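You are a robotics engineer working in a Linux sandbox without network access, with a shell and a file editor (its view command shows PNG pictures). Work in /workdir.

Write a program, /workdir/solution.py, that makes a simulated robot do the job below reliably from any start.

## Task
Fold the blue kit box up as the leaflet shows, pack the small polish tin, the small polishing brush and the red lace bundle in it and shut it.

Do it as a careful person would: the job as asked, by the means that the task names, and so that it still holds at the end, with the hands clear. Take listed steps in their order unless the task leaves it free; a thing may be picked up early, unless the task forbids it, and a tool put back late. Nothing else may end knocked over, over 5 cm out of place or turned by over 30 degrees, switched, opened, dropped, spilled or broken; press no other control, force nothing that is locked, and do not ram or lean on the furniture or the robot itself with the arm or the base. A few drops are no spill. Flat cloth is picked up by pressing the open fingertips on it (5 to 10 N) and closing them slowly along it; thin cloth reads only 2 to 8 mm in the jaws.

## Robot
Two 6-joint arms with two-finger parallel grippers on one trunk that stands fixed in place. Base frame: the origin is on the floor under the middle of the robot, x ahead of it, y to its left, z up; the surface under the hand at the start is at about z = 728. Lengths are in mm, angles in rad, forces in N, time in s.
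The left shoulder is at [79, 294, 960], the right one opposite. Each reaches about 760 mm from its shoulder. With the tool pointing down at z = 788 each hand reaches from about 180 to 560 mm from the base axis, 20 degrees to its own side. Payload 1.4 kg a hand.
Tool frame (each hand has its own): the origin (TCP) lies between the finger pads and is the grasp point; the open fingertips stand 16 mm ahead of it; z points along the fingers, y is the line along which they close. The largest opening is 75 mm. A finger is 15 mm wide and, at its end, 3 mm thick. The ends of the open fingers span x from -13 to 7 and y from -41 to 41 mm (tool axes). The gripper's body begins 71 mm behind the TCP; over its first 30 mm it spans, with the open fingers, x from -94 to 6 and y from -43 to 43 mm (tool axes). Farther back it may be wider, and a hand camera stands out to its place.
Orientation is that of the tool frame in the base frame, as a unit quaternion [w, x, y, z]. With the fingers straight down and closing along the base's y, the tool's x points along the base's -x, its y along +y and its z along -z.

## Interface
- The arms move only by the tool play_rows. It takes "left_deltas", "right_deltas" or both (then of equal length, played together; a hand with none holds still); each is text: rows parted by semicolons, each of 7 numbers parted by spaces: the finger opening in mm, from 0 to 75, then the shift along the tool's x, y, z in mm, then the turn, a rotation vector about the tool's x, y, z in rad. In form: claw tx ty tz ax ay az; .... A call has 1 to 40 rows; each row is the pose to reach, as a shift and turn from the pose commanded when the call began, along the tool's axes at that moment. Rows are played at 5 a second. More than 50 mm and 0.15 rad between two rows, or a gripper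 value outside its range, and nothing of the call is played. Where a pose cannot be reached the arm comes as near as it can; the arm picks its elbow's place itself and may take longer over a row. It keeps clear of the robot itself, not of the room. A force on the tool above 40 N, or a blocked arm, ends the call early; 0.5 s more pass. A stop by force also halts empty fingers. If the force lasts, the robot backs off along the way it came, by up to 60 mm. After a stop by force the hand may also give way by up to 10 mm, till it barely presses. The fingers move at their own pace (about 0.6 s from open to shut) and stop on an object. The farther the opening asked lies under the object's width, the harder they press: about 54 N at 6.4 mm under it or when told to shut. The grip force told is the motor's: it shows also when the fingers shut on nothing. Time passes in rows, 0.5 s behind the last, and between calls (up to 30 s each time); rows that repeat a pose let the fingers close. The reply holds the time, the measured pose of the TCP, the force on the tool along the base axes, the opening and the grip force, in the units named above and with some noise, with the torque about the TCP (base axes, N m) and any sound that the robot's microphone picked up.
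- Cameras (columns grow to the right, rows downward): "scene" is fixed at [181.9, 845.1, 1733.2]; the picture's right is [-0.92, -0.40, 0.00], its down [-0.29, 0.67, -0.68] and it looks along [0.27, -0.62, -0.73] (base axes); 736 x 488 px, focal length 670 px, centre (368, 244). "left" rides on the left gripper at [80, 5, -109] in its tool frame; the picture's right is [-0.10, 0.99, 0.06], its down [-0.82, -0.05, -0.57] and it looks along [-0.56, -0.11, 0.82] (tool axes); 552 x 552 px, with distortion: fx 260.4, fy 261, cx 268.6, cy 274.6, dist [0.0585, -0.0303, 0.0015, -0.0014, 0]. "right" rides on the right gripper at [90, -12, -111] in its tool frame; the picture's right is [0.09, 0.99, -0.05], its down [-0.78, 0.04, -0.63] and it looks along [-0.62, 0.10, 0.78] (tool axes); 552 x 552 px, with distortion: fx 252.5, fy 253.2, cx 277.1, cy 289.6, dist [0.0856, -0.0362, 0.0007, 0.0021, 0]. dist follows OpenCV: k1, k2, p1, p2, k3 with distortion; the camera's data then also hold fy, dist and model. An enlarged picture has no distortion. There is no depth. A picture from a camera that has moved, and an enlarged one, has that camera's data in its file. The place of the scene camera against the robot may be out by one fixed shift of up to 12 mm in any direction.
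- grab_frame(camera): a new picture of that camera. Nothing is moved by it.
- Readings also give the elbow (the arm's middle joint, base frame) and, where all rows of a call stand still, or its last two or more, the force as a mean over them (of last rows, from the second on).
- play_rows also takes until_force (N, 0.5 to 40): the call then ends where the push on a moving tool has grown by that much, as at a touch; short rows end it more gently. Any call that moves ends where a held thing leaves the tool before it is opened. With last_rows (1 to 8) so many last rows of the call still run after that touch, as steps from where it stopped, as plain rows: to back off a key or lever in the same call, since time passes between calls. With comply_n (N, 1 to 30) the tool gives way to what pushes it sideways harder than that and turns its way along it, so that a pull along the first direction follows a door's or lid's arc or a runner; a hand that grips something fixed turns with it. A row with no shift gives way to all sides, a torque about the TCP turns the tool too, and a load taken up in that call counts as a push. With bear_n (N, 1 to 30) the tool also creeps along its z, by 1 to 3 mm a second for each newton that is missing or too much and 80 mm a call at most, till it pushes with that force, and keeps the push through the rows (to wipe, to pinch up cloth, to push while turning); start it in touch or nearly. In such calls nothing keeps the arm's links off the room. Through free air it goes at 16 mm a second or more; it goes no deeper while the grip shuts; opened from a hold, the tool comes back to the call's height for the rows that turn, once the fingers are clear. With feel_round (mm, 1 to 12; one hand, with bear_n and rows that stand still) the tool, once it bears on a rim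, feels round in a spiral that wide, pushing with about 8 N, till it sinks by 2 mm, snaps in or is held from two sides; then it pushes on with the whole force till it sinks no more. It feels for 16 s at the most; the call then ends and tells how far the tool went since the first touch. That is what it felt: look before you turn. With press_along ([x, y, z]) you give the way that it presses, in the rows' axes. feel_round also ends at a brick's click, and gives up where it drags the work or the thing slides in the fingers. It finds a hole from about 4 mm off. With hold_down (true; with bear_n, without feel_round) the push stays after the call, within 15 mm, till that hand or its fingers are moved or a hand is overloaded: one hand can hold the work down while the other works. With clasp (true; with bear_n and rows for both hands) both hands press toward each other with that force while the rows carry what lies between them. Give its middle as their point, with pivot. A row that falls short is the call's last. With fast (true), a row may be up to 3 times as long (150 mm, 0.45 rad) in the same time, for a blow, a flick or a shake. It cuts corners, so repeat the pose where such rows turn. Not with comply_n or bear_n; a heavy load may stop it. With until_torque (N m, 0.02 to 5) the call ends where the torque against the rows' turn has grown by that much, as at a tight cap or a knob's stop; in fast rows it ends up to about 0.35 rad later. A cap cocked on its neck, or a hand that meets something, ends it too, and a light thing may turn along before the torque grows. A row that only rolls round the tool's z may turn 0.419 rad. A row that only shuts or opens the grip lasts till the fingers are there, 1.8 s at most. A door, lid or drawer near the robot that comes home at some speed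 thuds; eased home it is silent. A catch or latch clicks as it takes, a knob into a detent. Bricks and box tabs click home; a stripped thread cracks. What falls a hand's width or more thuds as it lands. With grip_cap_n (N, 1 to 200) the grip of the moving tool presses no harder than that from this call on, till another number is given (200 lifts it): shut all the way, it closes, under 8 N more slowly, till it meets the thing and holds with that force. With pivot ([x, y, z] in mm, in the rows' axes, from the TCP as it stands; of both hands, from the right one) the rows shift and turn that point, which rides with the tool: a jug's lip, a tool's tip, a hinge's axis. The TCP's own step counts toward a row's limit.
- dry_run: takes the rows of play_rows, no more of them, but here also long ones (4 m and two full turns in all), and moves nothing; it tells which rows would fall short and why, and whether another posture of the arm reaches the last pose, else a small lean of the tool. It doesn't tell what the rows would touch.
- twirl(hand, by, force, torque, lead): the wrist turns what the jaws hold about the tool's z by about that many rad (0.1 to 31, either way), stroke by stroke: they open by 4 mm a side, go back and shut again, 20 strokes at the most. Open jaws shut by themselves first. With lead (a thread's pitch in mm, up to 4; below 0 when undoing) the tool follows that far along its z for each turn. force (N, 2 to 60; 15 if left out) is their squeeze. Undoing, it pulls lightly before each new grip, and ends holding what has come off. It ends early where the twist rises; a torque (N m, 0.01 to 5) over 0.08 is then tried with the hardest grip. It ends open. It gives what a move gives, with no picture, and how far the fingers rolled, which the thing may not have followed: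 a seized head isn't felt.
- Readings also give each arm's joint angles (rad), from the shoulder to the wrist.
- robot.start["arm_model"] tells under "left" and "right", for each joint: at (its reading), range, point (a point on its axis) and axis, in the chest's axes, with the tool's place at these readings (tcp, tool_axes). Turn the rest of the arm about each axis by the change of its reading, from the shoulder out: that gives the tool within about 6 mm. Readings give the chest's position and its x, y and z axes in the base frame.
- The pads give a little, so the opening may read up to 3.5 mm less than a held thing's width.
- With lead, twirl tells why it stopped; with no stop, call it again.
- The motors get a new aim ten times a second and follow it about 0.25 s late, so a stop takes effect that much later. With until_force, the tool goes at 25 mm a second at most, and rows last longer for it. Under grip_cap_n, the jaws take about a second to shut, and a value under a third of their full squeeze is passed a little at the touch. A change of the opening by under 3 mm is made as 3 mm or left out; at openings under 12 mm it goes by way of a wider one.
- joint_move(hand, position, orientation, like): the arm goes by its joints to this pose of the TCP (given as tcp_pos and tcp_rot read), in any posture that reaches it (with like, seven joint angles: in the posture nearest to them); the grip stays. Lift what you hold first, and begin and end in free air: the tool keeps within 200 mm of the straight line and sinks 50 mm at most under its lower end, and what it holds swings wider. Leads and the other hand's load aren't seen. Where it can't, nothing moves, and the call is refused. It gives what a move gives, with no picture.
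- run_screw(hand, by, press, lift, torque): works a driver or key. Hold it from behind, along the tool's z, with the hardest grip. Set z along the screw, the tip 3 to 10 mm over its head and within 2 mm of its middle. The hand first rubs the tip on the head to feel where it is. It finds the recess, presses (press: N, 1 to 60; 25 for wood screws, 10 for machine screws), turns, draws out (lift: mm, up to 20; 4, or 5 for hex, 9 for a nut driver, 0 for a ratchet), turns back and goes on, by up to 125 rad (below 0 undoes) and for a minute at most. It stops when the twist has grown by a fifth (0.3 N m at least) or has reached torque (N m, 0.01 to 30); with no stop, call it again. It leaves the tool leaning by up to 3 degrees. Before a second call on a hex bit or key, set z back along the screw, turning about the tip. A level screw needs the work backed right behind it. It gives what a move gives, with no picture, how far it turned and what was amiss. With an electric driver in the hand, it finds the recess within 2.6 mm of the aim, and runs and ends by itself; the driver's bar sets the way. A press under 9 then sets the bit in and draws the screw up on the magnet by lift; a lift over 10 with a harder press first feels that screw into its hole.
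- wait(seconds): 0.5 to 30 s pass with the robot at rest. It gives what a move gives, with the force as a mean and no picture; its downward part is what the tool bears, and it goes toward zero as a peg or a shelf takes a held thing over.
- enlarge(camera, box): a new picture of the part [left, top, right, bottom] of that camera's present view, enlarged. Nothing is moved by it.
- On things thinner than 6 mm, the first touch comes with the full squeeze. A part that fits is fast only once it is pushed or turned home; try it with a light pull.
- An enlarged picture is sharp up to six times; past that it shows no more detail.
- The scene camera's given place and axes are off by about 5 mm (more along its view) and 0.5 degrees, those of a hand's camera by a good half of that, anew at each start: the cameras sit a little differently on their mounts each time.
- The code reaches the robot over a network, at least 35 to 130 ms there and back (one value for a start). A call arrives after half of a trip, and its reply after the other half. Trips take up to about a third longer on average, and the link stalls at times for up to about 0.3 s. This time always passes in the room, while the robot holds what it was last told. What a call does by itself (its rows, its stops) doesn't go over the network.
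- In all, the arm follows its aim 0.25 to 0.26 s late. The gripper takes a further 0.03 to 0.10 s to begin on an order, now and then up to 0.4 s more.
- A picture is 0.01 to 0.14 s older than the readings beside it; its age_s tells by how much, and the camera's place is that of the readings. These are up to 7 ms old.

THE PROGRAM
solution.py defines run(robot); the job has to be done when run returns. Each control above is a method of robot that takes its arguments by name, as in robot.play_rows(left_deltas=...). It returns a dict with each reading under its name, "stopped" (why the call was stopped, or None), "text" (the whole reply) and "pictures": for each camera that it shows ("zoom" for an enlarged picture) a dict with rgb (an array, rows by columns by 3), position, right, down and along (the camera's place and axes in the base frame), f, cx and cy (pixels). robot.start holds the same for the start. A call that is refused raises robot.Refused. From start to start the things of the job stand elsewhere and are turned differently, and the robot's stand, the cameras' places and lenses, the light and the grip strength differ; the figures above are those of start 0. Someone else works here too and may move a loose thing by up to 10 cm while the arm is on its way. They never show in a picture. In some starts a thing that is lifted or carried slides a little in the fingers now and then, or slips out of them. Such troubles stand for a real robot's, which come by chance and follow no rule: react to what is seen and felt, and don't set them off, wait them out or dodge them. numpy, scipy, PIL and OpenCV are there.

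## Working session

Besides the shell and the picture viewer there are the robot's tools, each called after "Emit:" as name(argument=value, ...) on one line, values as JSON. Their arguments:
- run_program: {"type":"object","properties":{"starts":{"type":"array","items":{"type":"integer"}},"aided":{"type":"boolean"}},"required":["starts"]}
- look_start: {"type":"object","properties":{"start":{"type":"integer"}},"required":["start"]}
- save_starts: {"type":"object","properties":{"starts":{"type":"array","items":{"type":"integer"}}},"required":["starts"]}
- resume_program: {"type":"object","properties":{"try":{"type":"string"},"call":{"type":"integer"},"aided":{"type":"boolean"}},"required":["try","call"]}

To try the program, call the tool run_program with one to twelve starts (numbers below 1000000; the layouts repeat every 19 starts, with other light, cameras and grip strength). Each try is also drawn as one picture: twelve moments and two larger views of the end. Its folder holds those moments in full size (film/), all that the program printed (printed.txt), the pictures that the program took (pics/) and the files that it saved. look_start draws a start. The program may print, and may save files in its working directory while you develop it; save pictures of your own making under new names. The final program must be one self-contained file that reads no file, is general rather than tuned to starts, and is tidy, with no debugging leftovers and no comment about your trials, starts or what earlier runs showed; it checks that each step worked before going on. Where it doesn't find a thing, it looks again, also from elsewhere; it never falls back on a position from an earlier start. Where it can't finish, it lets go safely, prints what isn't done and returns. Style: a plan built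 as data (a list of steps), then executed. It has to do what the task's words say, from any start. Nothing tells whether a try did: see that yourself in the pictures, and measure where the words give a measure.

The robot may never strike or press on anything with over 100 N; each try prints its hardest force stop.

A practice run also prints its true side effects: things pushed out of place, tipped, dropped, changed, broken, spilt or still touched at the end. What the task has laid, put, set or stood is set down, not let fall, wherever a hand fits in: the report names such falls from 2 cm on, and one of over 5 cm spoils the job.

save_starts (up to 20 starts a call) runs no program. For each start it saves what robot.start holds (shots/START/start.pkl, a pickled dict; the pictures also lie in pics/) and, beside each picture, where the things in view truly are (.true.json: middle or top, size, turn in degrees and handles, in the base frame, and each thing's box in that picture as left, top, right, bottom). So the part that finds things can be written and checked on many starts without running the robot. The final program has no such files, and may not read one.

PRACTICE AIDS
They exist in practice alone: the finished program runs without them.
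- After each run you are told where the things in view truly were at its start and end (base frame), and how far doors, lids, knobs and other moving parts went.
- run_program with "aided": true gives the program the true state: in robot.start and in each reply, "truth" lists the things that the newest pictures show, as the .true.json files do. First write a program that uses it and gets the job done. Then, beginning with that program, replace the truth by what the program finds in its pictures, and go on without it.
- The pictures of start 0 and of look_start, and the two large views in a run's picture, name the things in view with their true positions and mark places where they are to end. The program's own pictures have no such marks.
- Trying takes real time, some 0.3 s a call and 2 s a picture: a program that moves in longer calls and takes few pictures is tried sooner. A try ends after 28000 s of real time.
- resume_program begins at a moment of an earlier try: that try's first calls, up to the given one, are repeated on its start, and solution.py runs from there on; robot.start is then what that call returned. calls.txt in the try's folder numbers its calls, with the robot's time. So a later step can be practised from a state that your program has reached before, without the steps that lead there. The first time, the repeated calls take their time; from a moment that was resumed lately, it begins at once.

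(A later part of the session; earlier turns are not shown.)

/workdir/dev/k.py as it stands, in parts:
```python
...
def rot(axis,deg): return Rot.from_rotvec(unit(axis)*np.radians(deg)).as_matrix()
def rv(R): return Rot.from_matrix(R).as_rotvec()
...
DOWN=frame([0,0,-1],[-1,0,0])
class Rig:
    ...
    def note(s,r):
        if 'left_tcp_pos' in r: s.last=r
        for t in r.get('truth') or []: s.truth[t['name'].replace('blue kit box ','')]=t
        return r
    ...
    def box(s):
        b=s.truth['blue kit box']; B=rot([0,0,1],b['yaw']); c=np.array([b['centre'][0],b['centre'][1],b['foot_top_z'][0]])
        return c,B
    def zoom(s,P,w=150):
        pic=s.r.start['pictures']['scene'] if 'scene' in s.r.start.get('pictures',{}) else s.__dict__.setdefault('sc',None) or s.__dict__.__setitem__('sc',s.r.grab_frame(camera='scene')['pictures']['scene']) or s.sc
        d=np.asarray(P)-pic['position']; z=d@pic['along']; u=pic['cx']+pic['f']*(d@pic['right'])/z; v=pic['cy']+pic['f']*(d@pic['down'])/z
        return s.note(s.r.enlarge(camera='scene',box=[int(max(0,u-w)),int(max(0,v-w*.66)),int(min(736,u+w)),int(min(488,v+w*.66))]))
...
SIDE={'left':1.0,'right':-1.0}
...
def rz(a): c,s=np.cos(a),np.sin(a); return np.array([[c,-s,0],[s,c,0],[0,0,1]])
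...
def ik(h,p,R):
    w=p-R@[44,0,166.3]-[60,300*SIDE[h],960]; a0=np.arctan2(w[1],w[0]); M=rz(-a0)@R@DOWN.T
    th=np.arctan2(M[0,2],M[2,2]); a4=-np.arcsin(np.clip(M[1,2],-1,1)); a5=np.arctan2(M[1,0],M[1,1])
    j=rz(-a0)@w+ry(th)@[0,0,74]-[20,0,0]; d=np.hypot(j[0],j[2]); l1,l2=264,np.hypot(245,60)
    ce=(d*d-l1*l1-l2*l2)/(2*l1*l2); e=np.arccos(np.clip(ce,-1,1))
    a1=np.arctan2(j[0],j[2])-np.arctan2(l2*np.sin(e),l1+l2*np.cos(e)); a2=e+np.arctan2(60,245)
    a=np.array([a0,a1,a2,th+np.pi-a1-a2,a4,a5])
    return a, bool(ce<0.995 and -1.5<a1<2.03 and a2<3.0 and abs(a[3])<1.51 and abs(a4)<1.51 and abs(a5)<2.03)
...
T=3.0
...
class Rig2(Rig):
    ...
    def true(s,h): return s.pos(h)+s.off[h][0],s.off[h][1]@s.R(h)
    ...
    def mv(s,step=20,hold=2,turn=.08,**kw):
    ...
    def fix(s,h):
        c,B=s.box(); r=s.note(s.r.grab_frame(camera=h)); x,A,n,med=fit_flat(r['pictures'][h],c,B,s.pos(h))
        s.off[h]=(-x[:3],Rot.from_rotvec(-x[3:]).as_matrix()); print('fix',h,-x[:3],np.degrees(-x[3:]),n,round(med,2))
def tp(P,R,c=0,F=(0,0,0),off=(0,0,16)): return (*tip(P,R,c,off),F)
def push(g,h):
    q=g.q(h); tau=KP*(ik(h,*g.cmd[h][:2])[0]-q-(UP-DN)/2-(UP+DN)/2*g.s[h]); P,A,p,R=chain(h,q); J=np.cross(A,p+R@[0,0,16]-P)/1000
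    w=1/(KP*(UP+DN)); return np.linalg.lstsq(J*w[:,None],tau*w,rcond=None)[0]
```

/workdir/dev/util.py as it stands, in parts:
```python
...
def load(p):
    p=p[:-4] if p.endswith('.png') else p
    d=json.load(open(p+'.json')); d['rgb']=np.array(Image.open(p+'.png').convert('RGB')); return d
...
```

```bash
cd /workdir/dev; cat lib0.py kin0.py vis0.py mv1.py
```

```text
import numpy as np, pickle, time
from scipy.spatial.transform import Rotation as Rot
np.set_printoptions(precision=1, suppress=True, linewidth=200)
def unit(v): v=np.asarray(v,float); return v/np.linalg.norm(v)
def q2R(q): return Rot.from_quat([q[1],q[2],q[3],q[0]]).as_matrix()
def R2q(R): x,y,z,w=Rot.from_matrix(R).as_quat(); return [float(w),float(x),float(y),float(z)]
def rot(axis,deg): return Rot.from_rotvec(unit(axis)*np.radians(deg)).as_matrix()
def rv(R): return Rot.from_matrix(R).as_rotvec()
def frame(z,x):
    z=unit(z); x=unit(np.asarray(x,float)-z*np.dot(x,z)); return np.stack([x,np.cross(z,x),z],1)
DOWN=frame([0,0,-1],[-1,0,0])
class Rig:
    def __init__(s,robot):
        s.r=robot; s.last=robot.start; s.truth={}
        s.cmd={h:[np.array(s.last[h+'_tcp_pos'],float),q2R(s.last[h+'_tcp_rot']),float(np.clip(s.last[h+'_opening'],0,75))] for h in('left','right')}
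        s.note(robot.start); s.log=[]
    def note(s,r):
        if 'left_tcp_pos' in r: s.last=r
        for t in r.get('truth') or []: s.truth[t['name'].replace('blue kit box ','')]=t
        return r
    def pos(s,h): return np.array(s.last[h+'_tcp_pos'])
    def R(s,h): return q2R(s.last[h+'_tcp_rot'])
    def show(s,h,tag=''):
        print(tag,h,'cmd',s.cmd[h][0],'err',s.pos(h)-s.cmd[h][0],'rerr',np.degrees(rv(s.R(h)@s.cmd[h][1].T)),'F',s.last[h+'_force'],'op',s.last[h+'_opening'],s.last.get('stopped'))
    def go(s,step=30,**kw):
        paths={h:kw.pop(h) for h in('left','right') if h in kw}
        n=max(len(p) for p in paths.values()); rows={h:[] for h in paths}; cur={h:s.cmd[h] for h in paths}
        for i in range(n):
            nx={h:p[min(i,len(p)-1)] for h,p in paths.items()}
            k=max(1,*[int(np.ceil(max(np.linalg.norm(np.asarray(nx[h][0])-cur[h][0])/step,np.linalg.norm(rv(cur[h][1].T@nx[h][1]))/0.13))) for h in paths])
            for h in paths:
                w=rv(cur[h][1].T@nx[h][1])
                for j in range(1,k+1):
                    rows[h].append([cur[h][0]+(np.asarray(nx[h][0])-cur[h][0])*j/k,cur[h][1]@Rot.from_rotvec(w*j/k).as_matrix(),nx[h][2]])
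                cur[h]=rows[h][-1]
        N=len(next(iter(rows.values())))
        for a in range(0,N,40):
            arg={}
            for h in paths:
                p0,R0,_=s.cmd[h]
                arg[h+'_deltas']=';'.join(' '.join('%.5f'%v for v in [c,*(R0.T@(p-p0)),*rv(R0.T@R)]) for p,R,c in rows[h][a:a+40])
            r=s.note(s.r.play_rows(**arg,**kw))
            for h in paths: s.cmd[h]=rows[h][a:a+40][-1]
            if r['stopped']:
                print('STOP',r['stopped'])
                for h in paths: s.cmd[h]=[s.pos(h),s.cmd[h][1],s.cmd[h][2]]
                break
        return r
    def angles(s,tag='',cams=('scene',)):
        seen={}
        for c in cams:
            r=s.note(s.r.grab_frame(camera=c))
            for t in r['truth']:
                if 'now' in t: seen[t['name'][13:]]=t['now']
        b=s.truth['blue kit box']
        print(tag,b['centre'],b['yaw'],b.get('tilt'),{k:v for k,v in seen.items() if abs(v)>0.5})
    def box(s):
        b=s.truth['blue kit box']; B=rot([0,0,1],b['yaw']); c=np.array([b['centre'][0],b['centre'][1],b['foot_top_z'][0]])
        return c,B
    def zoom(s,P,w=150):
        pic=s.r.start['pictures']['scene'] if 'scene' in s.r.start.get('pictures',{}) else s.__dict__.setdefault('sc',None) or s.__dict__.__setitem__('sc',s.r.grab_frame(camera='scene')['pictures']['scene']) or s.sc
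        d=np.asarray(P)-pic['position']; z=d@pic['along']; u=pic['cx']+pic['f']*(d@pic['right'])/z; v=pic['cy']+pic['f']*(d@pic['down'])/z
        return s.note(s.r.enlarge(camera='scene',box=[int(max(0,u-w)),int(max(0,v-w*.66)),int(min(736,u+w)),int(min(488,v+w*.66))]))
def tip(P,R,c=0,off=(0,0,16)): return (np.asarray(P,float)-R@np.array(off,float),R,c)
SIDE={'left':1.0,'right':-1.0}
def rx(a): c,s=np.cos(a),np.sin(a); return np.array([[1,0,0],[0,c,-s],[0,s,c]])
def ry(a): c,s=np.cos(a),np.sin(a); return np.array([[c,0,s],[0,1,0],[-s,0,c]])
def rz(a): c,s=np.cos(a),np.sin(a); return np.array([[c,-s,0],[s,c,0],[0,0,1]])
def fk(h,a):
    Y=rz(a[0]); p=np.array([20.,0,0])+ry(a[1])@[0,0,264]+ry(a[1]+a[2]-np.pi/2)@[245,0,60]
    P=ry(a[1]+a[2]+a[3]-np.pi); R=Y@P@rx(a[4])@rz(a[5])@DOWN
    return np.array([60,300*SIDE[h],960])+Y@(p+P@[0,0,-74])+R@[44,0,166.3],R
def ik(h,p,R):
    w=p-R@[44,0,166.3]-[60,300*SIDE[h],960]; a0=np.arctan2(w[1],w[0]); M=rz(-a0)@R@DOWN.T
    th=np.arctan2(M[0,2],M[2,2]); a4=-np.arcsin(np.clip(M[1,2],-1,1)); a5=np.arctan2(M[1,0],M[1,1])
    j=rz(-a0)@w+ry(th)@[0,0,74]-[20,0,0]; d=np.hypot(j[0],j[2]); l1,l2=264,np.hypot(245,60)
    ce=(d*d-l1*l1-l2*l2)/(2*l1*l2); e=np.arccos(np.clip(ce,-1,1))
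    a1=np.arctan2(j[0],j[2])-np.arctan2(l2*np.sin(e),l1+l2*np.cos(e)); a2=e+np.arctan2(60,245)
    a=np.array([a0,a1,a2,th+np.pi-a1-a2,a4,a5])
    return a, bool(ce<0.995 and -1.5<a1<2.03 and a2<3.0 and abs(a[3])<1.51 and abs(a4)<1.51 and abs(a5)<2.03)
def joints(h,q):
    s=SIDE[h]; return np.array([-s*q[0],q[1],q[3],q[4],s*(q[5]-np.pi/2),s*q[6]])
import cv2
T=3.0
def mirror(poly): return [(-x,y) for x,y in reversed(poly)]
def both(half): return half+mirror(half)
WING=[(92.3,118),(98,119.5),(104,123),(110,128.5),(116,136),(129,159),(129,213.5),(92.3,227.5)]
PANELS={
 'base':(None,(0,0),(1,0),both([(96.5,-66.5),(96.5,66.5)])),
 'front wall':('base',(0,-66.5),(-1,0),both([(98,-111.5),(98,-66.5)])),
 'wall top':('front wall',(0,-111.5),(-1,0),both([(94,-118.5),(94,-111.5)])),
 'inner wall':('wall top',(0,-118.5),(-1,0),both([(36,-160.6),(38,-163.6),(68,-163.6),(70,-160.6),(90.3,-160.6),(94,-118.5)])),
 'back wall':('base',(0,66.5),(1,0),both([(96.5,66.5),(96.5,111.5)])),
 'lid':('back wall',(0,111.5),(1,0),both([(92.3,111.5),(92.3,234.5)])),
 'lid flap':('lid',(0,234.5),(1,0),both([(87,234.5),(76,270.8)])),
}
for name,sg in (('right',1),('left',-1)):
    m=(lambda p:p) if sg>0 else mirror
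    PANELS[name+' side']=('base',(96.5*sg,0),(0,-sg),m([(96.5,-63.5),(141.5,-63.5),(141.5,63.5),(96.5,63.5)]))
    PANELS[name+' front ear']=(name+' side',(0,-63.2),(-1,0),m([(99.6,-121.3),(129.5,-121.3),(139.7,-102),(139.7,-63.2),(99.6,-63.2)]))
    PANELS[name+' back ear']=(name+' side',(0,63.2),(1,0),m([(99.6,63.2),(139.7,63.2),(139.7,96),(129.5,115.3),(99.6,115.3)]))
    PANELS[name+' lid wing']=('lid',(92.3*sg,0),(0,-sg),m(WING))
def project(pic,P):
    d=np.asarray(P,float)-np.array(pic['position'])
    z=d@np.array(pic['along']); zz=np.maximum(z,1.0); x=np.clip(d@np.array(pic['right'])/zz,-50,50); y=np.clip(d@np.array(pic['down'])/zz,-50,50)
    if pic.get('dist') is not None:
        k1,k2,p1,p2,k3=pic['dist']; r2=np.minimum(x*x+y*y,2.2); g=1+k1*r2+k2*r2**2+k3*r2**3; on=r2<2.2
        x,y=x*g+on*(2*p1*x*y+p2*(r2+2*x*x)), y*g+on*(p1*(r2+2*y*y)+2*p2*x*y)
    return np.stack([pic['cx']+pic['f']*x-PX,pic['cy']+pic.get('fy',pic['f'])*y-PX],-1)
PX=0.5
def inside(poly,pts):
    poly=np.asarray(poly,float); a=poly; b=np.roll(poly,-1,0); x=pts[:,None,0]; y=pts[:,None,1]
    cr=((a[:,1]>y)!=(b[:,1]>y))&(x<a[:,0]+(y-a[:,1])*(b[:,0]-a[:,0])/np.where(b[:,1]==a[:,1],1,b[:,1]-a[:,1]))
    return cr.sum(1)%2==1
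def outline(step=4.0):
    out=[]
    polys=[(n,v[3]) for n,v in PANELS.items()]
    slot=[(35,-61.7),(35,-57.2),(71,-57.2),(71,-61.7)]
    for k,(n,poly) in enumerate(polys+[('base',slot),('base',mirror(slot))]):
        poly=np.array(poly,float)
        for a,b in zip(poly,np.roll(poly,-1,0)):
            L=np.linalg.norm(b-a); t=(b-a)/L; nrm=np.array([t[1],-t[0]]); m=int(L/step)
            for j in range(m):
                p=a+(b-a)*(j+.5)/m
                if k>=len(polys) or not any(inside(q,np.array([p+nrm*d for d in (1,3,5)])).any() for _,q in polys): out.append((n,p,nrm))
    return out
OUT=outline()
def cardness(rgb):
    f=cv2.GaussianBlur(rgb.astype(np.float32),(0,0),0.8); R,B=f[...,0],f[...,2]
    wood=(R>1.2*B)&(R>40); k=np.median(B[wood]/R[wood]) if wood.sum()>500 else .5
    return B-k*R,np.log((B+6)/(R+6))
def samp(img,uv): return cv2.remap(img,uv[...,0].astype(np.float32),uv[...,1].astype(np.float32),cv2.INTER_LINEAR,borderMode=cv2.BORDER_REPLICATE)
def fit_flat(pic,c,B,pivot,ranges=(30,30,20,12,8,5,3,3),dbg=None):
    m,lr=cardness(pic['rgb']); H,Wd=m.shape
    P0=np.array([[*p,T] for _,p,_ in OUT])@B.T+c; N0=np.array([[*n,0] for _,_,n in OUT])@B.T; T0=np.cross(B[:,2],N0)
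    x=np.zeros(6); tr=lambda x,P:(P-pivot)@Rot.from_rotvec(x[3:]).as_matrix().T+pivot+x[:3]
    for rg in ranges:
        uv=project(pic,tr(x,P0)); t=project(pic,tr(x,P0+T0))-uv; o=project(pic,tr(x,P0+N0))-uv
        n=np.stack([t[:,1],-t[:,0]],1); n/=np.linalg.norm(n,axis=1)[:,None]+1e-9; n*=np.sign((n*o).sum(1))[:,None]
        ok=(uv>3).all(1)&(uv[:,0]<Wd-3)&(uv[:,1]<H-3)
        s=np.arange(-rg-2,rg+2.1,.5); L=uv[:,None]+n[:,None]*s[None,:,None]; v=samp(m,L); l=samp(lr,L)
        g=(v[:,2:-6]-v[:,6:-2])/(v[:,:-8]+10)*(l[:,:-8]>0.4)*(l[:,8:]<0.3)
        if rg>6:
            far=samp(lr,L[:,4:-4]+n[:,None]*6); g=g*(far<-0.1)
        j=np.argmax(g*(1-0.5*(s[4:-4]/rg)**2),1); j=np.clip(j,1,g.shape[1]-2); i=np.arange(len(j)); a,b,d=g[i,j-1],g[i,j],g[i,j+1]
        ok&=b>0.25; off=s[4:-4][j]+.5*np.clip((a-d)/(2*(a-2*b+d)-1e-9),-1,1)
        tgt=uv+n*off[:,None]
        for it in range(4):
            res=lambda x:((project(pic,tr(x,P0[ok]))-tgt[ok])*n[ok]).sum(1)
            r=res(x); J=np.stack([(res(x+e*h)-r)/h for e,h in zip(np.eye(6),[.01]*3+[1e-4]*3)],1)
            sc=max(rg/4,.6); w=1/(1+(r/sc)**2)**2/sc**2*.1
            Pr=np.diag(1/np.array([10,10,10,.07,.07,.07])**2); A=J.T@(J*w[:,None])+Pr
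            x=x-np.linalg.solve(A,J.T@(w*r)+Pr@x)
    if dbg is not None:
        im=pic['rgb'].copy()
        for p,k in zip(project(pic,tr(x,P0)),ok): cv2.circle(im,(int(round(p[0])),int(round(p[1]))),1,(0,255,0) if k else (255,0,0),-1)
        dbg.append(im)
    return x,A-Pr,(np.abs(r)<1).sum(),np.median(np.abs(r))
KP=np.array([80,80,80,10,10,10.])
UP=np.array([6.5,21,10,13,10,11.])*1e-3; DN=np.array([5.5,21,17,13,11,11.])*1e-3
def chain(h,a):
    Y=rz(a[0]); b=np.array([60,300*SIDE[h],960.]); p1=b+Y@[20,0,0]; p2=p1+Y@ry(a[1])@[0,0,264]; p3=p2+Y@ry(a[1]+a[2]-np.pi/2)@[245,0,60]
    P=Y@ry(a[1]+a[2]+a[3]-np.pi); w=p3+P@[0,0,-74]; R=P@rx(a[4])@rz(a[5])@DOWN
    return np.array([b,p1,p2,p3,w,w]),np.array([[0,0,1],Y[:,1],Y[:,1],Y[:,1],P[:,0],-R[:,2]]),w+R@[44,0,166.3],R
class Rig2(Rig):
    def __init__(s,robot):
        Rig.__init__(s,robot); s.off={h:(np.zeros(3),np.eye(3)) for h in SIDE}
        s.des={h:[*s.cmd[h],np.zeros(3)] for h in SIDE}; s.s={h:np.zeros(6) for h in SIDE}
    def q(s,h): return joints(h,s.last[h+'_joint angles'])
    def true(s,h): return s.pos(h)+s.off[h][0],s.off[h][1]@s.R(h)
    def tipw(s,h): p,R=s.true(h); return p+R@[0,0,16]
    def mv(s,step=20,hold=2,turn=.08,**kw):
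        paths={h:[[np.asarray(w[0])-s.off[h][0],s.off[h][1].T@w[1],w[2],np.asarray(w[3],float) if len(w)>3 else np.zeros(3)] for w in kw.pop(h)] for h in SIDE if h in kw}
        n=max(len(p) for p in paths.values()); rows={h:[] for h in paths}; cur={h:s.des[h] for h in paths}
        for i in range(n):
            nx={h:p[min(i,len(p)-1)] for h,p in paths.items()}
            k=max(1,*[int(np.ceil(max(np.linalg.norm(nx[h][0]-cur[h][0])/step,np.linalg.norm(rv(cur[h][1].T@nx[h][1]))/turn,np.linalg.norm(nx[h][3]-cur[h][3])/2))) for h in paths])
            for h in paths:
                a,b=cur[h],nx[h]; w=rv(a[1].T@b[1])
                for j in range(1,k+1): rows[h].append([a[0]+(b[0]-a[0])*j/k,a[1]@Rot.from_rotvec(w*j/k).as_matrix(),b[2],a[3]+(b[3]-a[3])*j/k])
                cur[h]=b
        out={}
        for h in paths:
            q0=ik(h,*s.des[h][:2])[0]; out[h]=[]
            for p,R,c,F in rows[h]+[rows[h][-1]]*hold:
                q,ok=ik(h,p,R)
                if not ok: print('unreachable',h,p,np.round(q,2).tolist())
                s.s[h]=np.clip(s.s[h]+(q-q0)/.002,-1,1); q0=q
                P,A,_,_=chain(h,q); tau=np.cross(A,p+R@[0,0,16]-P)@F/1000
                out[h].append((*fk(h,q+(UP-DN)/2+(UP+DN)/2*s.s[h]+tau/KP),c))
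            s.des[h]=cur[h]
        r=s.go(step=49,**out,**kw)
        ex=[l for l in r['text'].split('\n') if not l.startswith(('left_','right_','chest','clock')) and 'allow a turn' not in l]
        if ex: print(ex)
        return r
    def rep(s,h,tag=''):
        c,B=s.box(); d=s.des[h]
        print(tag,h[0],'tip',B.T@(s.tipw(h)-c),'err',B.T@(s.pos(h)+s.R(h)@[0,0,16]-d[0]-d[1]@[0,0,16]),'dq',np.round((s.q(h)-ik(h,*d[:2])[0])*1e3).astype(int),'F',B.T@s.last[h+'_force'],'op',s.last[h+'_opening'])
    def fix(s,h):
        c,B=s.box(); r=s.note(s.r.grab_frame(camera=h)); x,A,n,med=fit_flat(r['pictures'][h],c,B,s.pos(h))
        s.off[h]=(-x[:3],Rot.from_rotvec(-x[3:]).as_matrix()); print('fix',h,-x[:3],np.degrees(-x[3:]),n,round(med,2))
def tp(P,R,c=0,F=(0,0,0),off=(0,0,16)): return (*tip(P,R,c,off),F)
def push(g,h):
    q=g.q(h); tau=KP*(ik(h,*g.cmd[h][:2])[0]-q-(UP-DN)/2-(UP+DN)/2*g.s[h]); P,A,p,R=chain(h,q); J=np.cross(A,p+R@[0,0,16]-P)/1000
    w=1/(KP*(UP+DN)); return np.linalg.lstsq(J*w[:,None],tau*w,rcond=None)[0]
```

```bash
cd /workdir; cat dev/e6.py; cat dev/util.py; ls start0/pics pics runs; cat dev/t5.py
```

```text
def run(robot):
    g=Rig2(robot); c,B=g.box(); W=lambda x,y,z: c+B@np.array([x,y,z],float); V=lambda *v:B@np.array(v,float)
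    def ang(): g.note(robot.grab_frame(camera='scene')); return [g.truth[n]['now'] for n in ('front wall','wall top','inner wall')],g.truth['blue kit box']['centre'],g.truth['blue kit box']['tilt']
    G=B@rz(np.pi/2); RL=rot([1,0,0],-50)@rot([0,0,1],-70)@DOWN
    R=G@rot([1,0,0],25)@rot([0,1,0],-10)@rot([0,0,1],90)@DOWN; op=0; off=(0,-2,16)
    g.mv(left=[tp(W(-50,20,50),RL)],right=[tp(W(30,-175,40),R,0)],hold=4); g.fix('left'); g.fix('right')
    g.mv(left=[tp(W(-50,20,3),RL),tp(W(-50,20,3),RL,0,(0,0,-20))],step=8)
    def arc(a,r,R,op,F,off,Ft=0):
        a=np.radians(a); u=np.array([0,-np.cos(a),np.sin(a)]); t=np.array([0,np.sin(a),np.cos(a)]); return tp(W(*(np.array([30,-66.5,1])+r*u)),R,op,V(*(-F*u+Ft*t)),off)
    fin=lambda: B.T@(g.true('right')[0]+g.true('right')[1]@off-c)
    R2=G@rot([1,0,0],25)@rot([0,1,0],-45)@rot([0,0,1],90)@DOWN
    g.mv(right=[tp(W(30,-175,-15),R,0,off=off),tp(W(30,-155,-12),R2,0,off=off),tp(W(30,-140,5),R2,0,off=off),tp(W(30,-120,15),R2,0,off=off),arc(25,40,R2,0,0,off,3)],step=6); print(fin(),ang()); g.zoom(W(0,-80,10),120)
    last=30; R=R2
    for top in (40,70,100,130,150):
        for a in (top-10,top):
            g.mv(right=[arc(b,38,R,op,0,off,5) for b in range(last,a+1,10)],step=3); last=a; print(a,fin(),B.T@push(g,'right'),ang())
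        g.mv(right=[arc(b,38,R,op,0,off) for b in range(top,29,-10)]+[arc(5,75,R,0,0,off)],step=5); print('rel',ang()); last=30
    robot.wait(seconds=30); print('30s',ang()); g.zoom(W(0,-80,10),120)
import json, numpy as np, cv2
from PIL import Image
def load(p):
    p=p[:-4] if p.endswith('.png') else p
    d=json.load(open(p+'.json')); d['rgb']=np.array(Image.open(p+'.png').convert('RGB')); return d
def project(pic,P):
    P=np.asarray(P,float); d=P-np.array(pic['position'])
    z=d@np.array(pic['along']); x=d@np.array(pic['right'])/z; y=d@np.array(pic['down'])/z
    if pic.get('dist') is not None:
        k1,k2,p1,p2,k3=pic['dist']; r2=x*x+y*y; g=1+k1*r2+k2*r2**2+k3*r2**3
        x,y=x*g+2*p1*x*y+p2*(r2+2*x*x), y*g+p1*(r2+2*y*y)+2*p2*x*y
    return np.stack([pic['cx']+pic['f']*x,pic['cy']+pic.get('fy',pic['f'])*y],-1)
def rect(pic,c,yaw,xr,yr,s):
    a=np.radians(yaw); ex=np.array([np.cos(a),np.sin(a),0]); ey=np.array([-np.sin(a),np.cos(a),0])
    X,Y=np.meshgrid(np.arange(xr[0],xr[1],1/s),np.arange(yr[1],yr[0],-1/s))
    uv=project(pic,np.array(c)+X[...,None]*ex+Y[...,None]*ey).astype(np.float32)
    return cv2.remap(pic['rgb'],uv[...,0]-.5,uv[...,1]-.5,cv2.INTER_CUBIC)
def sheet(files,out,cols=3,scale=1.0,crop=None):
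    ims=[Image.open(f).convert('RGB') if isinstance(f,str) else Image.fromarray(f) for f in files]
    if crop: ims=[i.crop(crop) for i in ims]
    ims=[i.resize((int(i.size[0]*scale),int(i.size[1]*scale)),Image.LANCZOS) for i in ims]
    w=max(i.size[0] for i in ims);h=max(i.size[1] for i in ims)
    W=Image.new('RGB',(cols*w,h*((len(ims)+cols-1)//cols)))
    for k,i in enumerate(ims): W.paste(i,((k%cols)*w,(k//cols)*h))
    W.save(out)
pics:

runs:
001_start0
003_start2
004_start1
005_start17
005_start6
006_start17
007_start6
008_start6
009_start6
010_start6
011_start6
012_start0
013_start14

start0/pics:
000_left.json
000_left.png
000_right.json
000_right.png
000_scene.json
000_scene.png
from k import *
np.set_printoptions(precision=1,linewidth=220)
data=pickle.load(open('/tmp/cal.pkl','rb'))
def chain(h,a):
    Y=rz(a[0]); b=np.array([60,300*SIDE[h],960.]); p1=b+Y@[20,0,0]; p2=p1+Y@ry(a[1])@[0,0,264]; p3=p2+Y@ry(a[1]+a[2]-np.pi/2)@[245,0,60]
    P=Y@ry(a[1]+a[2]+a[3]-np.pi); w=p3+P@[0,0,-74]; R=P@rx(a[4])@rz(a[5])@DOWN
    return np.array([b,p1,p2,p3,w,w]),np.array([[0,0,1],Y[:,1],Y[:,1],Y[:,1],P[:,0],-R[:,2]]),w+R@[44,0,166.3],R
def feats(h,a,e,kinds):
    P,A,p,R=chain(h,a); J=np.r_[np.cross(A,p-P).T,A.T]
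    ms=[(1,1.47,(P[1]+P[2])/2),(2,.98,(P[2]+P[3])/2),(3,.47,P[3]*.3+.7*P[4]+A[4]*50),(4,.4,P[4]),(5,.7,P[4]+R@[10,0,85])]
    tau=np.array([sum(m*np.cross((c-P[j])/1000,[0,0,-9.81])@A[j] for l,m,c in ms if l>=j) for j in range(6)])
    F={'off':(J,[.03]*6),'base':(np.r_[np.c_[np.eye(3),np.cross(np.eye(3),p-P[0]).T],np.c_[np.zeros((3,3)),np.eye(3)]],[10,10,10,.01,.01,.01]),
       'shift':(np.eye(6)[:,:3],[10]*3),
       'cam':(np.block([[R,np.cross(R.T,R@[-85,0,110]).T],[np.zeros((3,3)),R]]),[2,2,2,.005,.005,.005]),
       'tool':(np.block([[R,np.zeros((3,3))],[np.zeros((3,3)),R]]),[10,10,10,.03,.03,.03]),
       'sag':(J*tau,[.003,.003,.003,.02,.02,.05]),'gain':(J*(a-[-.6*SIDE[h],.6,1.6,.5,0,0]),[.02]*6),
       'lash':(J*np.sign(e),[.005]*6),'glash':(J*np.tanh(tau*20),[.005]*6),
       'sin':(np.c_[J*np.sin(a),J*np.cos(a)],[.02]*12),'sin2':(np.c_[J*np.sin(2*a),J*np.cos(2*a)],[.01]*12),
       'len':(np.r_[np.array([unit(P[2]-P[1]),unit(P[3]-P[2]),unit(P[4]-P[3])]).T,np.zeros((3,3))],[2]*3)}
    return np.concatenate([F[k][0] for k in kinds],1),np.concatenate([F[k][1] for k in kinds])
for kinds in (['off','shift','cam'],['off','base','cam'],['off','shift','tool'],['off','shift','cam','sag'],['off','shift','cam','gain'],['off','shift','cam','lash'],['off','shift','cam','glash'],['off','shift','cam','sag','gain'],['off','shift','cam','sag','sin'],['off','shift','cam','sag','gain','lash'],['off','shift','cam','sag','gain','glash'],['off','shift','cam','sag','gain','len'],['off','base','tool','sag','gain'],['off','shift','cam','sag','sin','sin2'],['off','shift','cam','sag','gain','lash','glash']):
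    out=[]
    for (run,h),D in data.items():
        Fs=[feats(h,a,e,kinds)[0] for a,x,A,e in D]; pr=feats(h,D[0][0],D[0][3],kinds)[1]
        Ws=[np.linalg.inv(np.linalg.inv(A+1e-9*np.eye(6))+np.diag([.3,.3,.3,.002,.002,.002])**2) for a,x,A,e in D]
        Hs=[F.T@W@F for F,W in zip(Fs,Ws)]; gs=[F.T@W@-d[1] for F,W,d in zip(Fs,Ws,D)]
        H=sum(Hs)+np.diag(pr**-2.); G=sum(gs); res=np.array([F@np.linalg.solve(H-Hi,G-gi)+d[1] for F,Hi,gi,d in zip(Fs,Hs,gs,D)])
        out.append('%.1fmm %.2fd %.1f'%(np.sqrt((res[:,:3]**2).sum(1).mean()),np.degrees(np.sqrt((res[:,3:]**2).sum(1).mean())),np.mean([r@W@r for r,W in zip(res,Ws)])))
        if len(kinds)==7: th=np.linalg.solve(H,G); print(run,h); th=np.where(pr<1,th*1e3,th); print(' off',th[:6],'sh',th[6:9],'cam',th[9:15],'\n sag',th[15:21],'gain',th[21:27],'lash',th[27:33],'gl',th[33:])
    print(' | '.join(out),kinds)
```

View /workdir/start0/pics/000_scene.png

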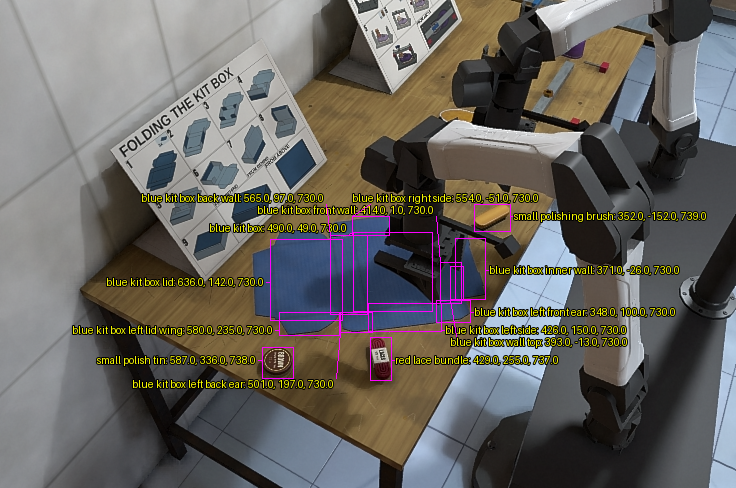

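```bash
cd /workdir/dev; cat > e7.py <<'EOF'
def run(robot):
    g=Rig2(robot); c,B=g.box(); W=lambda x,y,z: c+B@np.array([x,y,z],float); V=lambda *v:B@np.array(v,float)
    def ang(): g.note(robot.grab_frame(camera='right')); return [g.truth[n]['now'] for n in ('right front ear','right side')],g.truth['blue kit box']['centre'],g.truth['blue kit box']['yaw']
    t=time.time(); r=robot.dry_run(right_deltas='75 0 0 100 0 0 0;75 100 0 100 0 0 0;75 200 0 100 0 0 0;75 0 250 0 0 0 0;75 0 0 0 0 0 0'); print(r,time.time()-t)
    G=B@rz(np.pi/2); RL=rot([1,0,0],-50)@rot([0,0,1],-70)@DOWN
    R=G@rot([1,0,0],0)@rot([0,1,0],-8)@rot([0,0,1],90)@DOWN; op=70; off=(0,-35,16)
    print(R)
    g.mv(left=[tp(W(0,0,50),RL)],right=[tp(W(114,-135,40),R,op,off=off)],hold=4); g.fix('left'); g.fix('right')
    g.mv(left=[tp(W(0,0,3),RL,40),tp(W(0,0,3),RL,40,(0,0,-20))],step=8)
    def arc(a,r,F,Ft=0):
        a=np.radians(a); u=np.array([0,-np.cos(a),np.sin(a)]); t=np.array([0,np.sin(a),np.cos(a)]); return tp(W(*(np.array([114,-63.2,1.5])+r*u-1.5*t)),R,op,V(*(-F*u+Ft*t)),off)
    fin=lambda: B.T@(g.true('right')[0]+g.true('right')[1]@off-c)
    for top in (20,35,50,70):
        g.mv(right=[tp(W(114,-130,20),R,op,off=off),tp(W(114,-130,0),R,op,(0,0,-2),off),arc(0,58,0,-2),arc(0,58,4,-1)],step=6); print(fin(),ang())
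        for a in range(5,top+1,15):
            g.mv(right=[arc(b,58,4,b*.05) for b in range(max(a-10,0),a+1,5)],step=3); print(a,fin(),B.T@push(g,'right'),ang())
        g.mv(right=[arc(a,75,0)],step=5); print('rel',ang())
        if g.truth['right front ear']['now']>4: break
    robot.wait(seconds=30); print('30s',ang()); g.zoom(W(100,-80,10),100)
EOF
cat k.py e7.py > ../solution.py
```

```text
(no output)
```

Emit:
run_program(starts=[6], aided=true)

```text
start 6: the program ran to its end; ended at 84 s after 52 calls; force stops 0; side effects: kit box is still touched; picture: runs/014_start6/film.png
truly, at the start (base frame, mm): blue kit box middle [394.0, 36.0, 741.0], turned -90.0 degrees; small polish tin middle [453.0, 265.0, 749.0], turned 18.0 degrees; blue kit box inside top [396.0, 36.0, 742.0], turned -90.0 degrees; small polishing brush middle [353.0, 343.0, 750.0], turned 163.0 degrees; red lace bundle middle [319.0, -270.0, 748.0], turned -14.0 degrees; blue kit box right front ear middle [302.0, -83.0, 741.0], turned to -0.0 degrees (shut 90.0, open 0.0); blue kit box wall top middle [279.0, 37.0, 741.0], turned to -0.0 degrees (shut 90.0, open 0.0); blue kit box inner wall middle [254.0, 37.0, 741.0], turned to 0.0 degrees (shut 90.0, open 0.0); blue kit box front wall middle [305.0, 36.0, 741.0], turned to -0.0 degrees (shut 90.0, open 0.0); blue kit box left front ear middle [303.0, 155.0, 741.0], turned to -0.0 degrees (shut 90.0, open 0.0); blue kit box right side middle [393.0, -83.0, 741.0], turned to 0.0 degrees (shut 90.0, open 0.0); blue kit box left side middle [395.0, 155.0, 741.0], turned to 0.0 degrees (shut 90.0, open 0.0); blue kit box left back ear middle [484.0, 154.0, 741.0], turned to 0.0 degrees (shut 90.0, open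 0.0); blue kit box right back ear middle [482.0, -84.0, 741.0], turned to 0.0 degrees (shut 90.0, open 0.0); blue kit box back wall middle [483.0, 35.0, 741.0], turned to -0.0 degrees (shut 90.0, open 0.0); blue kit box left lid wing middle [571.0, 143.0, 741.0], turned to 0.0 degrees (shut 90.0, open 0.0)
truly, at the end (base frame, mm): blue kit box middle [394.0, 36.0, 741.0], turned -90.0 degrees; small polish tin middle [453.0, 265.0, 749.0], turned 18.0 degrees; blue kit box inside top [396.0, 36.0, 742.0], turned -90.0 degrees; small polishing brush middle [353.0, 343.0, 750.0], turned 163.0 degrees; red lace bundle middle [319.0, -270.0, 748.0], turned -14.0 degrees; blue kit box left side middle [395.0, 155.0, 741.0], turned to 0.0 degrees (shut 90.0, open 0.0); blue kit box front wall middle [305.0, 36.0, 741.0], turned to 0.0 degrees (shut 90.0, open 0.0); blue kit box left front ear middle [303.0, 155.0, 741.0], turned to -0.0 degrees (shut 90.0, open 0.0); blue kit box wall top middle [279.0, 37.0, 741.0], turned to -0.0 degrees (shut 90.0, open 0.0); blue kit box back wall middle [483.0, 35.0, 741.0], turned to 0.0 degrees (shut 90.0, open 0.0); blue kit box inner wall middle [254.0, 37.0, 741.0], turned to -0.0 degrees (shut 90.0, open 0.0); blue kit box left back ear middle [484.0, 154.0, 741.0], turned to 0.0 degrees (shut 90.0, open 0.0); blue kit box right side middle [393.0, -83.0, 741.0], turned to 0.0 degrees (shut 90.0, open 0.0); blue kit box right front ear middle [302.0, -83.0, 741.0], turned to -0.0 degrees (shut 90.0, open 0.0); blue kit box lid middle [567.0, 35.0, 741.0], turned to -0.0 degrees (shut 90.0, open 0.0); blue kit box right back ear middle [482.0, -84.0, 741.0], turned to 0.0 degrees (shut 90.0, open 0.0)
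truly, parts that move: blue kit box right front ear turns from 90 (shut) to 0 (open) degrees: -0 at the start, -0 to -0 on the way, -0 at the end; blue kit box wall top turns from 90 (shut) to 0 (open) degrees: -0 at the start, -0 to -0 on the way, -0 at the end; blue kit box inner wall turns from 90 (shut) to 0 (open) degrees: 0 at the start, 0 to 0 on the way, -0 at the end; blue kit box front wall turns from 90 (shut) to 0 (open) degrees: -0 at the start, -0 to -0 on the way, 0 at the end; blue kit box left front ear turns from 90 (shut) to 0 (open) degrees: -0 at the start, -0 to -0 on the way, -0 at the end; blue kit box right side turns from 90 (shut) to 0 (open) degrees: 0 at the start, 0 to 0 on the way, 0 at the end; blue kit box left side turns from 90 (shut) to 0 (open) degrees: 0 at the start, 0 to 0 on the way, 0 at the end; blue kit box left back ear turns from 90 (shut) to 0 (open) degrees: 0 at the start, 0 to 0 on the way, 0 at the end
; short by 7.0 mm and 0.0 rad)"]
[ 118.9 -122.6   52.4] ([0.0, 0.0], [394.0, 36.0, 741.0], -90.0)
5 [ 121.9 -121.    55.6] [ -0.1  11.8 -37.6] ([-0.0, 0.0], [394.0, 36.0, 741.0], -90.0)
20 [ 124.1 -117.7   68.1] [ -0.1  11.6 -35.8] ([-0.0, 0.0], [394.0, 36.0, 741.0], -90.0)
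["right hand out of reach, approached as far as the arm can: row 2 (row 2: the arm would meet the robot's body; short by 7.0 mm and 0.017 rad)"]
rel ([-0.0, 0.0], [394.0, 36.0, 741.0], -90.0)
["right hand out of reach, approached as far as the arm can: row 3 (row 3: the arm would meet the robot's body; short by 8.0 mm and 0.017 rad)"]
[ 119.  -124.5   62.6] ([-0.0, 0.0], [394.0, 36.0, 741.0], -90.0)
5 [ 122.1 -122.6   66. ] [ -0.   12.8 -45.3] ([-0.0, 0.0], [394.0, 36.0, 741.0], -90.0)
20 [ 123.4 -118.    80.3] [ -0.2  12.8 -44.4] ([-0.0, 0.0], [394.0, 36.0, 741.0], -90.0)
35 [ 126.3 -110.3   92.6] [ -0.3  12.8 -42.3] ([-0.0, 0.0], [394.0, 36.0, 741.0], -90.0)
["right hand out of reach, approached as far as the arm can: row 4 (row 4: the arm would meet the robot's body; short by 4.0 mm and 0.017 rad)"]
rel ([-0.0, 0.0], [394.0, 36.0, 741.0], -90.0)
["right hand out of reach, approached as far as the arm can: row 1 (row 1: the arm would meet the robot's body; short by 18.0 mm and 0.017 rad)"]
[ 123.5 -143.7  101.7] ([-0.0, 0.0], [394.0, 36.0, 741.0], -90.0)
5 [ 123.9 -141.5  113.4] [  0.7  15.7 -85.9] ([-0.0, 0.0], [394.0, 36.0, 741.0], -90.0)
20 [ 126.7 -139.   127.3] [  0.8  15.7 -85.5] ([-0.0, 0.0], [394.0, 36.0, 741.0], -90.0)
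35 [ 129.8 -130.7  138.4] [  0.9  15.8 -82.5] ([-0.0, 0.0], [394.0, 36.0, 741.0], -90.0)
50 [ 133.4 -118.5  148.8] [  1.   15.9 -79.3] ([-0.0, 0.0], [394.0, 36.0, 741.0], -90.0)
rel ([-0.0, 0.0], [394.0, 36.0, 741.0], -90.0)
["right hand out of reach, approached as far as the arm can: row 9 (row 9: the arm would meet the robot's body; short by 8.0 mm and 0.0 rad)"]
[ 125.4 -181.2  123.5] ([-0.0, 0.0], [394.0, 36.0, 741.0], -90.0)
5 [ 125.7 -178.3  128.1] [  0.9  13.3 -99.1] ([-0.0, 0.0], [394.0, 36.0, 741.0], -90.0)
20 [ 127.3 -173.6  139.1] [  2.1  12.6 -99.6] ([-0.0, 0.0], [394.0, 36.0, 741.0], -90.0)
35 [ 130.  -163.1  151.4] [   2.5   12.6 -100.3] ([-0.0, 0.0], [394.0, 36.0, 741.0], -90.0)
50 [ 132.7 -150.2  160.7] [  2.4  13.2 -97.9] ([-0.0, 0.0], [394.0, 36.0, 741.0], -90.0)
65 [ 137.1 -137.9  164.3] [  2.   14.1 -91. ] ([-0.0, 0.0], [394.0, 36.0, 741.0], -90.0)
rel ([-0.0, 0.0], [394.0, 36.0, 741.0], -90.0)
30s ([-0.0, 0.0], [394.0, 36.0, 741.0], -90.0)
```

```bash
cd /workdir; head -20 runs/014_start6/printed.txt | cut -c1-1500
```

```text
{'stopped': None, 'text': "right hand would fall short: row 2, 3, 4, 5 (row 2: the arm would meet the robot's body; short by 6.0 mm and 0.0 rad; another posture of the arm reaches the last pose)", 'right hand would fall short': "row 2, 3, 4, 5 (row 2: the arm would meet the robot's body; short by 6.0 mm and 0.0 rad; another posture of the arm reaches the last pose)", 'truth': [{'name': 'blue kit box', 'centre': [394.0, 36.0, 741.0], 'size': [193.0, 133.0, 3.0], 'yaw': -90.0, 'tilt': 0, 'foot_top_z': [739.0, 742.0]}, {'name': 'small polish tin', 'centre': [453.0, 265.0, 749.0], 'size': [51.0, 51.0, 19.0], 'yaw': 18.0, 'tilt': 0, 'foot_top_z': [739.0, 758.0]}, {'name': 'blue kit box inside', 'top': [396.0, 36.0, 742.0], 'size':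 [166.0, 96.0], 'yaw': -90.0}, {'name': 'small polishing brush', 'centre': [353.0, 343.0, 750.0], 'size': [86.0, 30.0, 22.0], 'yaw': 163.0, 'tilt': 0, 'foot_top_z': [739.0, 761.0]}, {'name': 'red lace bundle', 'centre': [319.0, -270.0, 748.0], 'size': [80.0, 27.0, 18.0], 'yaw': -14.0, 'tilt': 0, 'foot_top_z': [739.0, 757.0]}, {'name': 'blue kit box right front ear', 'centre': [302.0, -83.0, 741.0], 'handles': [[279.0, -78.0, 741.0]], 'moves': 'turns', 'axis': [0.01, 1.0, 0.0], 'pivot': [330.0, -84.0, 741.0], 'now': -0.0, 'shut_open': [90.0, 0.0]}, {'name': 'blue kit box wall top', 'centre': [279.0, 37.0, 741.0], 'moves': 'turns', 'axis': [0.01, 1.0, 0.0], 'pivot': [283.0, 36.0, 741.0], 'now': -0.0, 'shut_open': [90.0, 0.0]}, {'name': 'blue kit box inner w
[[-0.  -1.   0.1]
 [-1.   0.   0. ]
 [-0.  -0.1 -1. ]]
["right hand out of reach, approached as far as the arm can: row 17 (row 17: the arm would meet the robot's body; short by 10.0 mm and 0.105 rad)"]
fix left [0.9 1.5 0.3] [ 1.  -4.2 -1.5] 219 0.17
fix right [7.3 3.2 0.9] [ 0.2 -2.3  1. ] 240 0.22
["right hand out of reach, approached as far as the arm can: row 5 (row 5: the arm would meet the robot's body; short by 7.0 mm and 0.0 rad)"]
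[ 118.9 -122.6   52.4] ([0.0, 0.0], [394.0, 36.0, 741.0], -90.0)
5 [ 121.9 -121.    55.6] [ -0.1  11.8 -37.6] ([-0.0, 0.0], [394.0, 36.0, 741.0], -90.0)
20 [ 124.1 -117.7   68.1] [ -0.1  11.6 -35.8] ([-0.0, 0.0], [394.0, 36.0, 741.0], -90.0)
["right hand out of reach, approached as far as the arm can: row 2 (row 2: the arm would meet the robot's body; short by 7.0 mm and 0.017 rad)"]
rel ([-0.0, 0.0], [394.0, 36.0, 741.0], -90.0)
["right hand out of reach, approached as far as the arm can: row 3 (row 3: the arm would meet the robot's body; short by 8.0 mm and 0.017 rad)"]
[ 119.  -124.5   62.6] ([-0.0, 0.0], [394.0, 36.0, 741.0], -90.0)
5 [ 122.1 -122.6   66. ] [ -0.   12.8 -45.3] ([-0.0, 0.0], [394.0, 36.0, 741.0], -90.0)
20 [ 123.4 -118.    80.3] [ -0.2  12.8 -44.4] ([-0.0, 0.0], [394.0, 36.0, 741.0], -90.0)
35 [ 126.3 -110.3   92.6] [ -0.3  12.8 -42.3] ([-0.0, 0.0], [394.0, 36.0, 741.0], -90.0)
["right hand out of reach, approached as far as the arm can: row 4 (row 4: the arm would meet the robot's body; short by 4.0 mm and 0.017 rad)"]
rel ([-0.0, 0.0], [394.0, 36.0, 741.0], -90.0)
```

View /workdir/runs/014_start6/film.png

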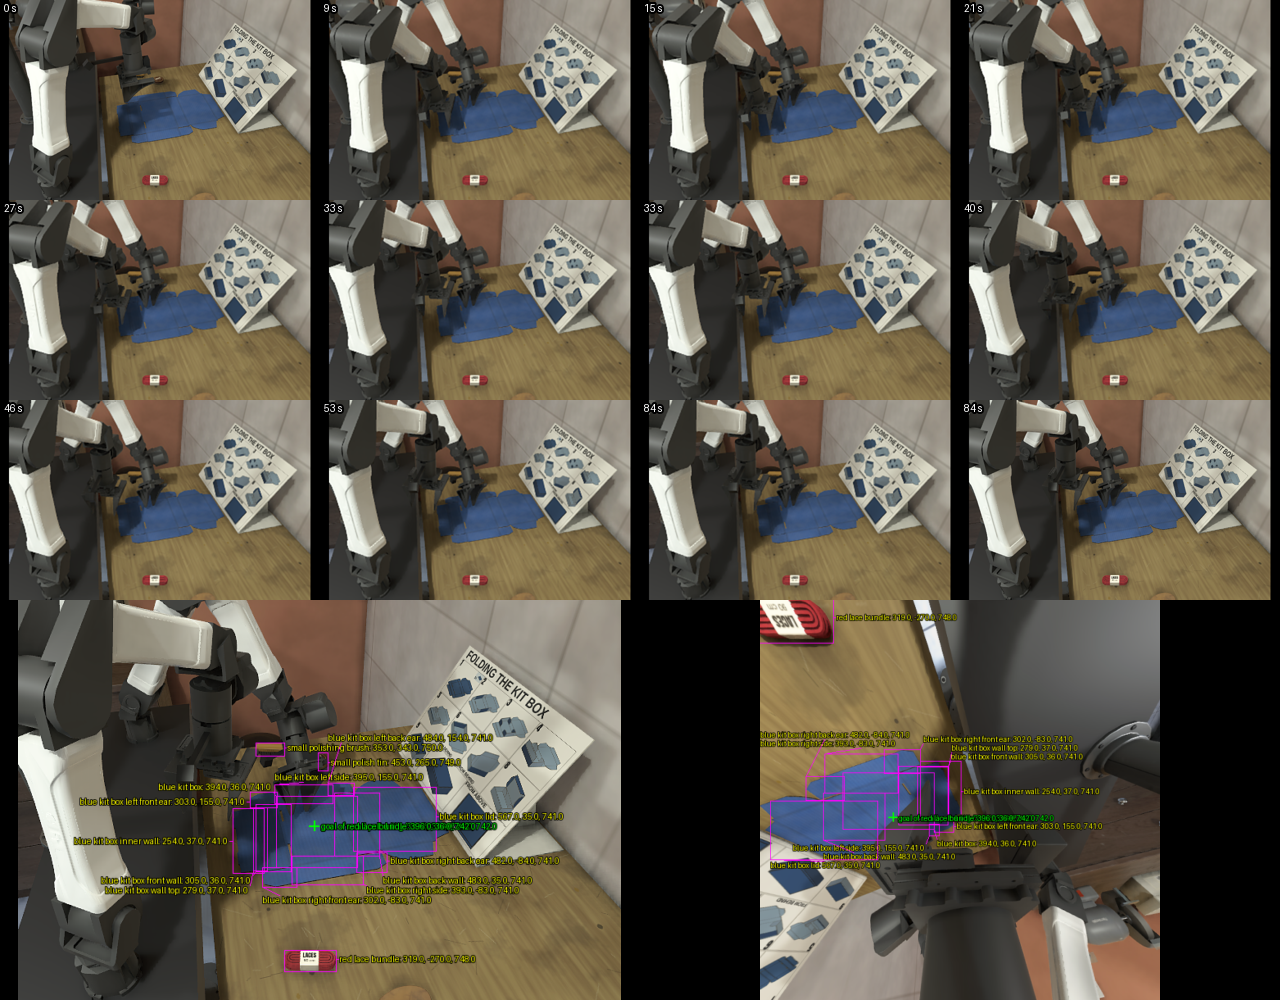

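```bash
cd /workdir; head -1 runs/014_start6/printed.txt | rev | cut -c1-40 | rev; python3 -c "
import json,glob
seen={}
for f in glob.glob('shots/6/pics/*.true.json'):
    d=json.load(open(f))
    for t in (d if isinstance(d,list) else d.get('things',d)):
        if 'handles' in t: seen[t['name']]=t['handles']
print(seen)"
cd dev; cat > e8.py <<'EOF'
import re
def run(robot):
    g=Rig2(robot); rng=np.random.default_rng(1); out=[]
    def txt(h,poses):
        p0,R0,_=g.cmd[h]
        return ';'.join(' '.join('%.5f'%v for v in [c,*(R0.T@(p-p0)),*rv(R0.T@R)]) for p,R,c in poses)
    def rand(h,mx):
        a=rng.uniform(0,2*np.pi); return rot([np.cos(a),np.sin(a),0],rng.uniform(0,mx))@rot([0,0,1],rng.uniform(-110,110)-SIDE[h]*45)@DOWN
    t=time.time()
    while len(out)<250:
        h='right' if len(out)%3 else 'left'; o='left' if h=='right' else 'right'
        R=rand(h,80); y=SIDE[h]*rng.uniform(-100,330); z=rng.uniform(720,860); op=rng.choice([0,75])
        poses=[(np.array([x,y,z]),R,op) for x in np.linspace(400,134,39)]
        if not all(ik(h,p,R)[1] for p,R,_ in poses[:28]): continue
        poses=[(np.array([400,SIDE[h]*200,900]),DOWN,op)]+poses
        r=robot.dry_run(**{h+'_deltas':txt(h,poses),o+'_deltas':txt(o,[(np.array([300,SIDE[o]*560,940]),DOWN,75)]*40)})
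        out.append((h,poses,None,r['text']))
    print(time.time()-t)
    while len(out)<600:
        RL=rand('left',65); RR=rand('right',65); pl=np.array([rng.uniform(330,480),0,rng.uniform(740,800)]); pr=np.array([rng.uniform(330,480),0,rng.uniform(740,800)]); op=rng.choice([0,75])
        L=[(pl+[0,y,0],RL,op) for y in np.linspace(200,-66,39)]; Rr=[(pr-[0,y,0],RR,op) for y in np.linspace(200,-66,39)]
        if not all(ik('left',p,R)[1] for p,R,_ in L[:30]) or not all(ik('right',p,R)[1] for p,R,_ in Rr[:30]) or RL[1,2]>.3 or RR[1,2]<-.3: continue
        L=[(np.array([400,250,900]),DOWN,op)]+L; Rr=[(np.array([400,-250,900]),DOWN,op)]+Rr
        r=robot.dry_run(left_deltas=txt('left',L),right_deltas=txt('right',Rr))
        out.append(('both',L,Rr,r['text']))
    print(time.time()-t)
    pickle.dump(out,open('dry.pkl','wb'))
    for o in out[:4]+out[-6:]: print(o[3][-200:])
EOF
cat k.py e8.py > ../solution.py
```

```text
{'blue kit box right front ear': [[279.0, -78.0, 741.0]], 'blue kit box inner wall': [[239.0, 37.0, 741.0]], 'blue kit box left front ear': [[281.0, 146.0, 741.0]], 'blue kit box left back ear': [[503.0, 145.0, 741.0]], 'blue kit box right back ear': [[501.0, -80.0, 741.0]], 'blue kit box left lid wing': [[581.0, 155.0, 741.0]]}bash: rev: command not found
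bash: rev: command not found
```

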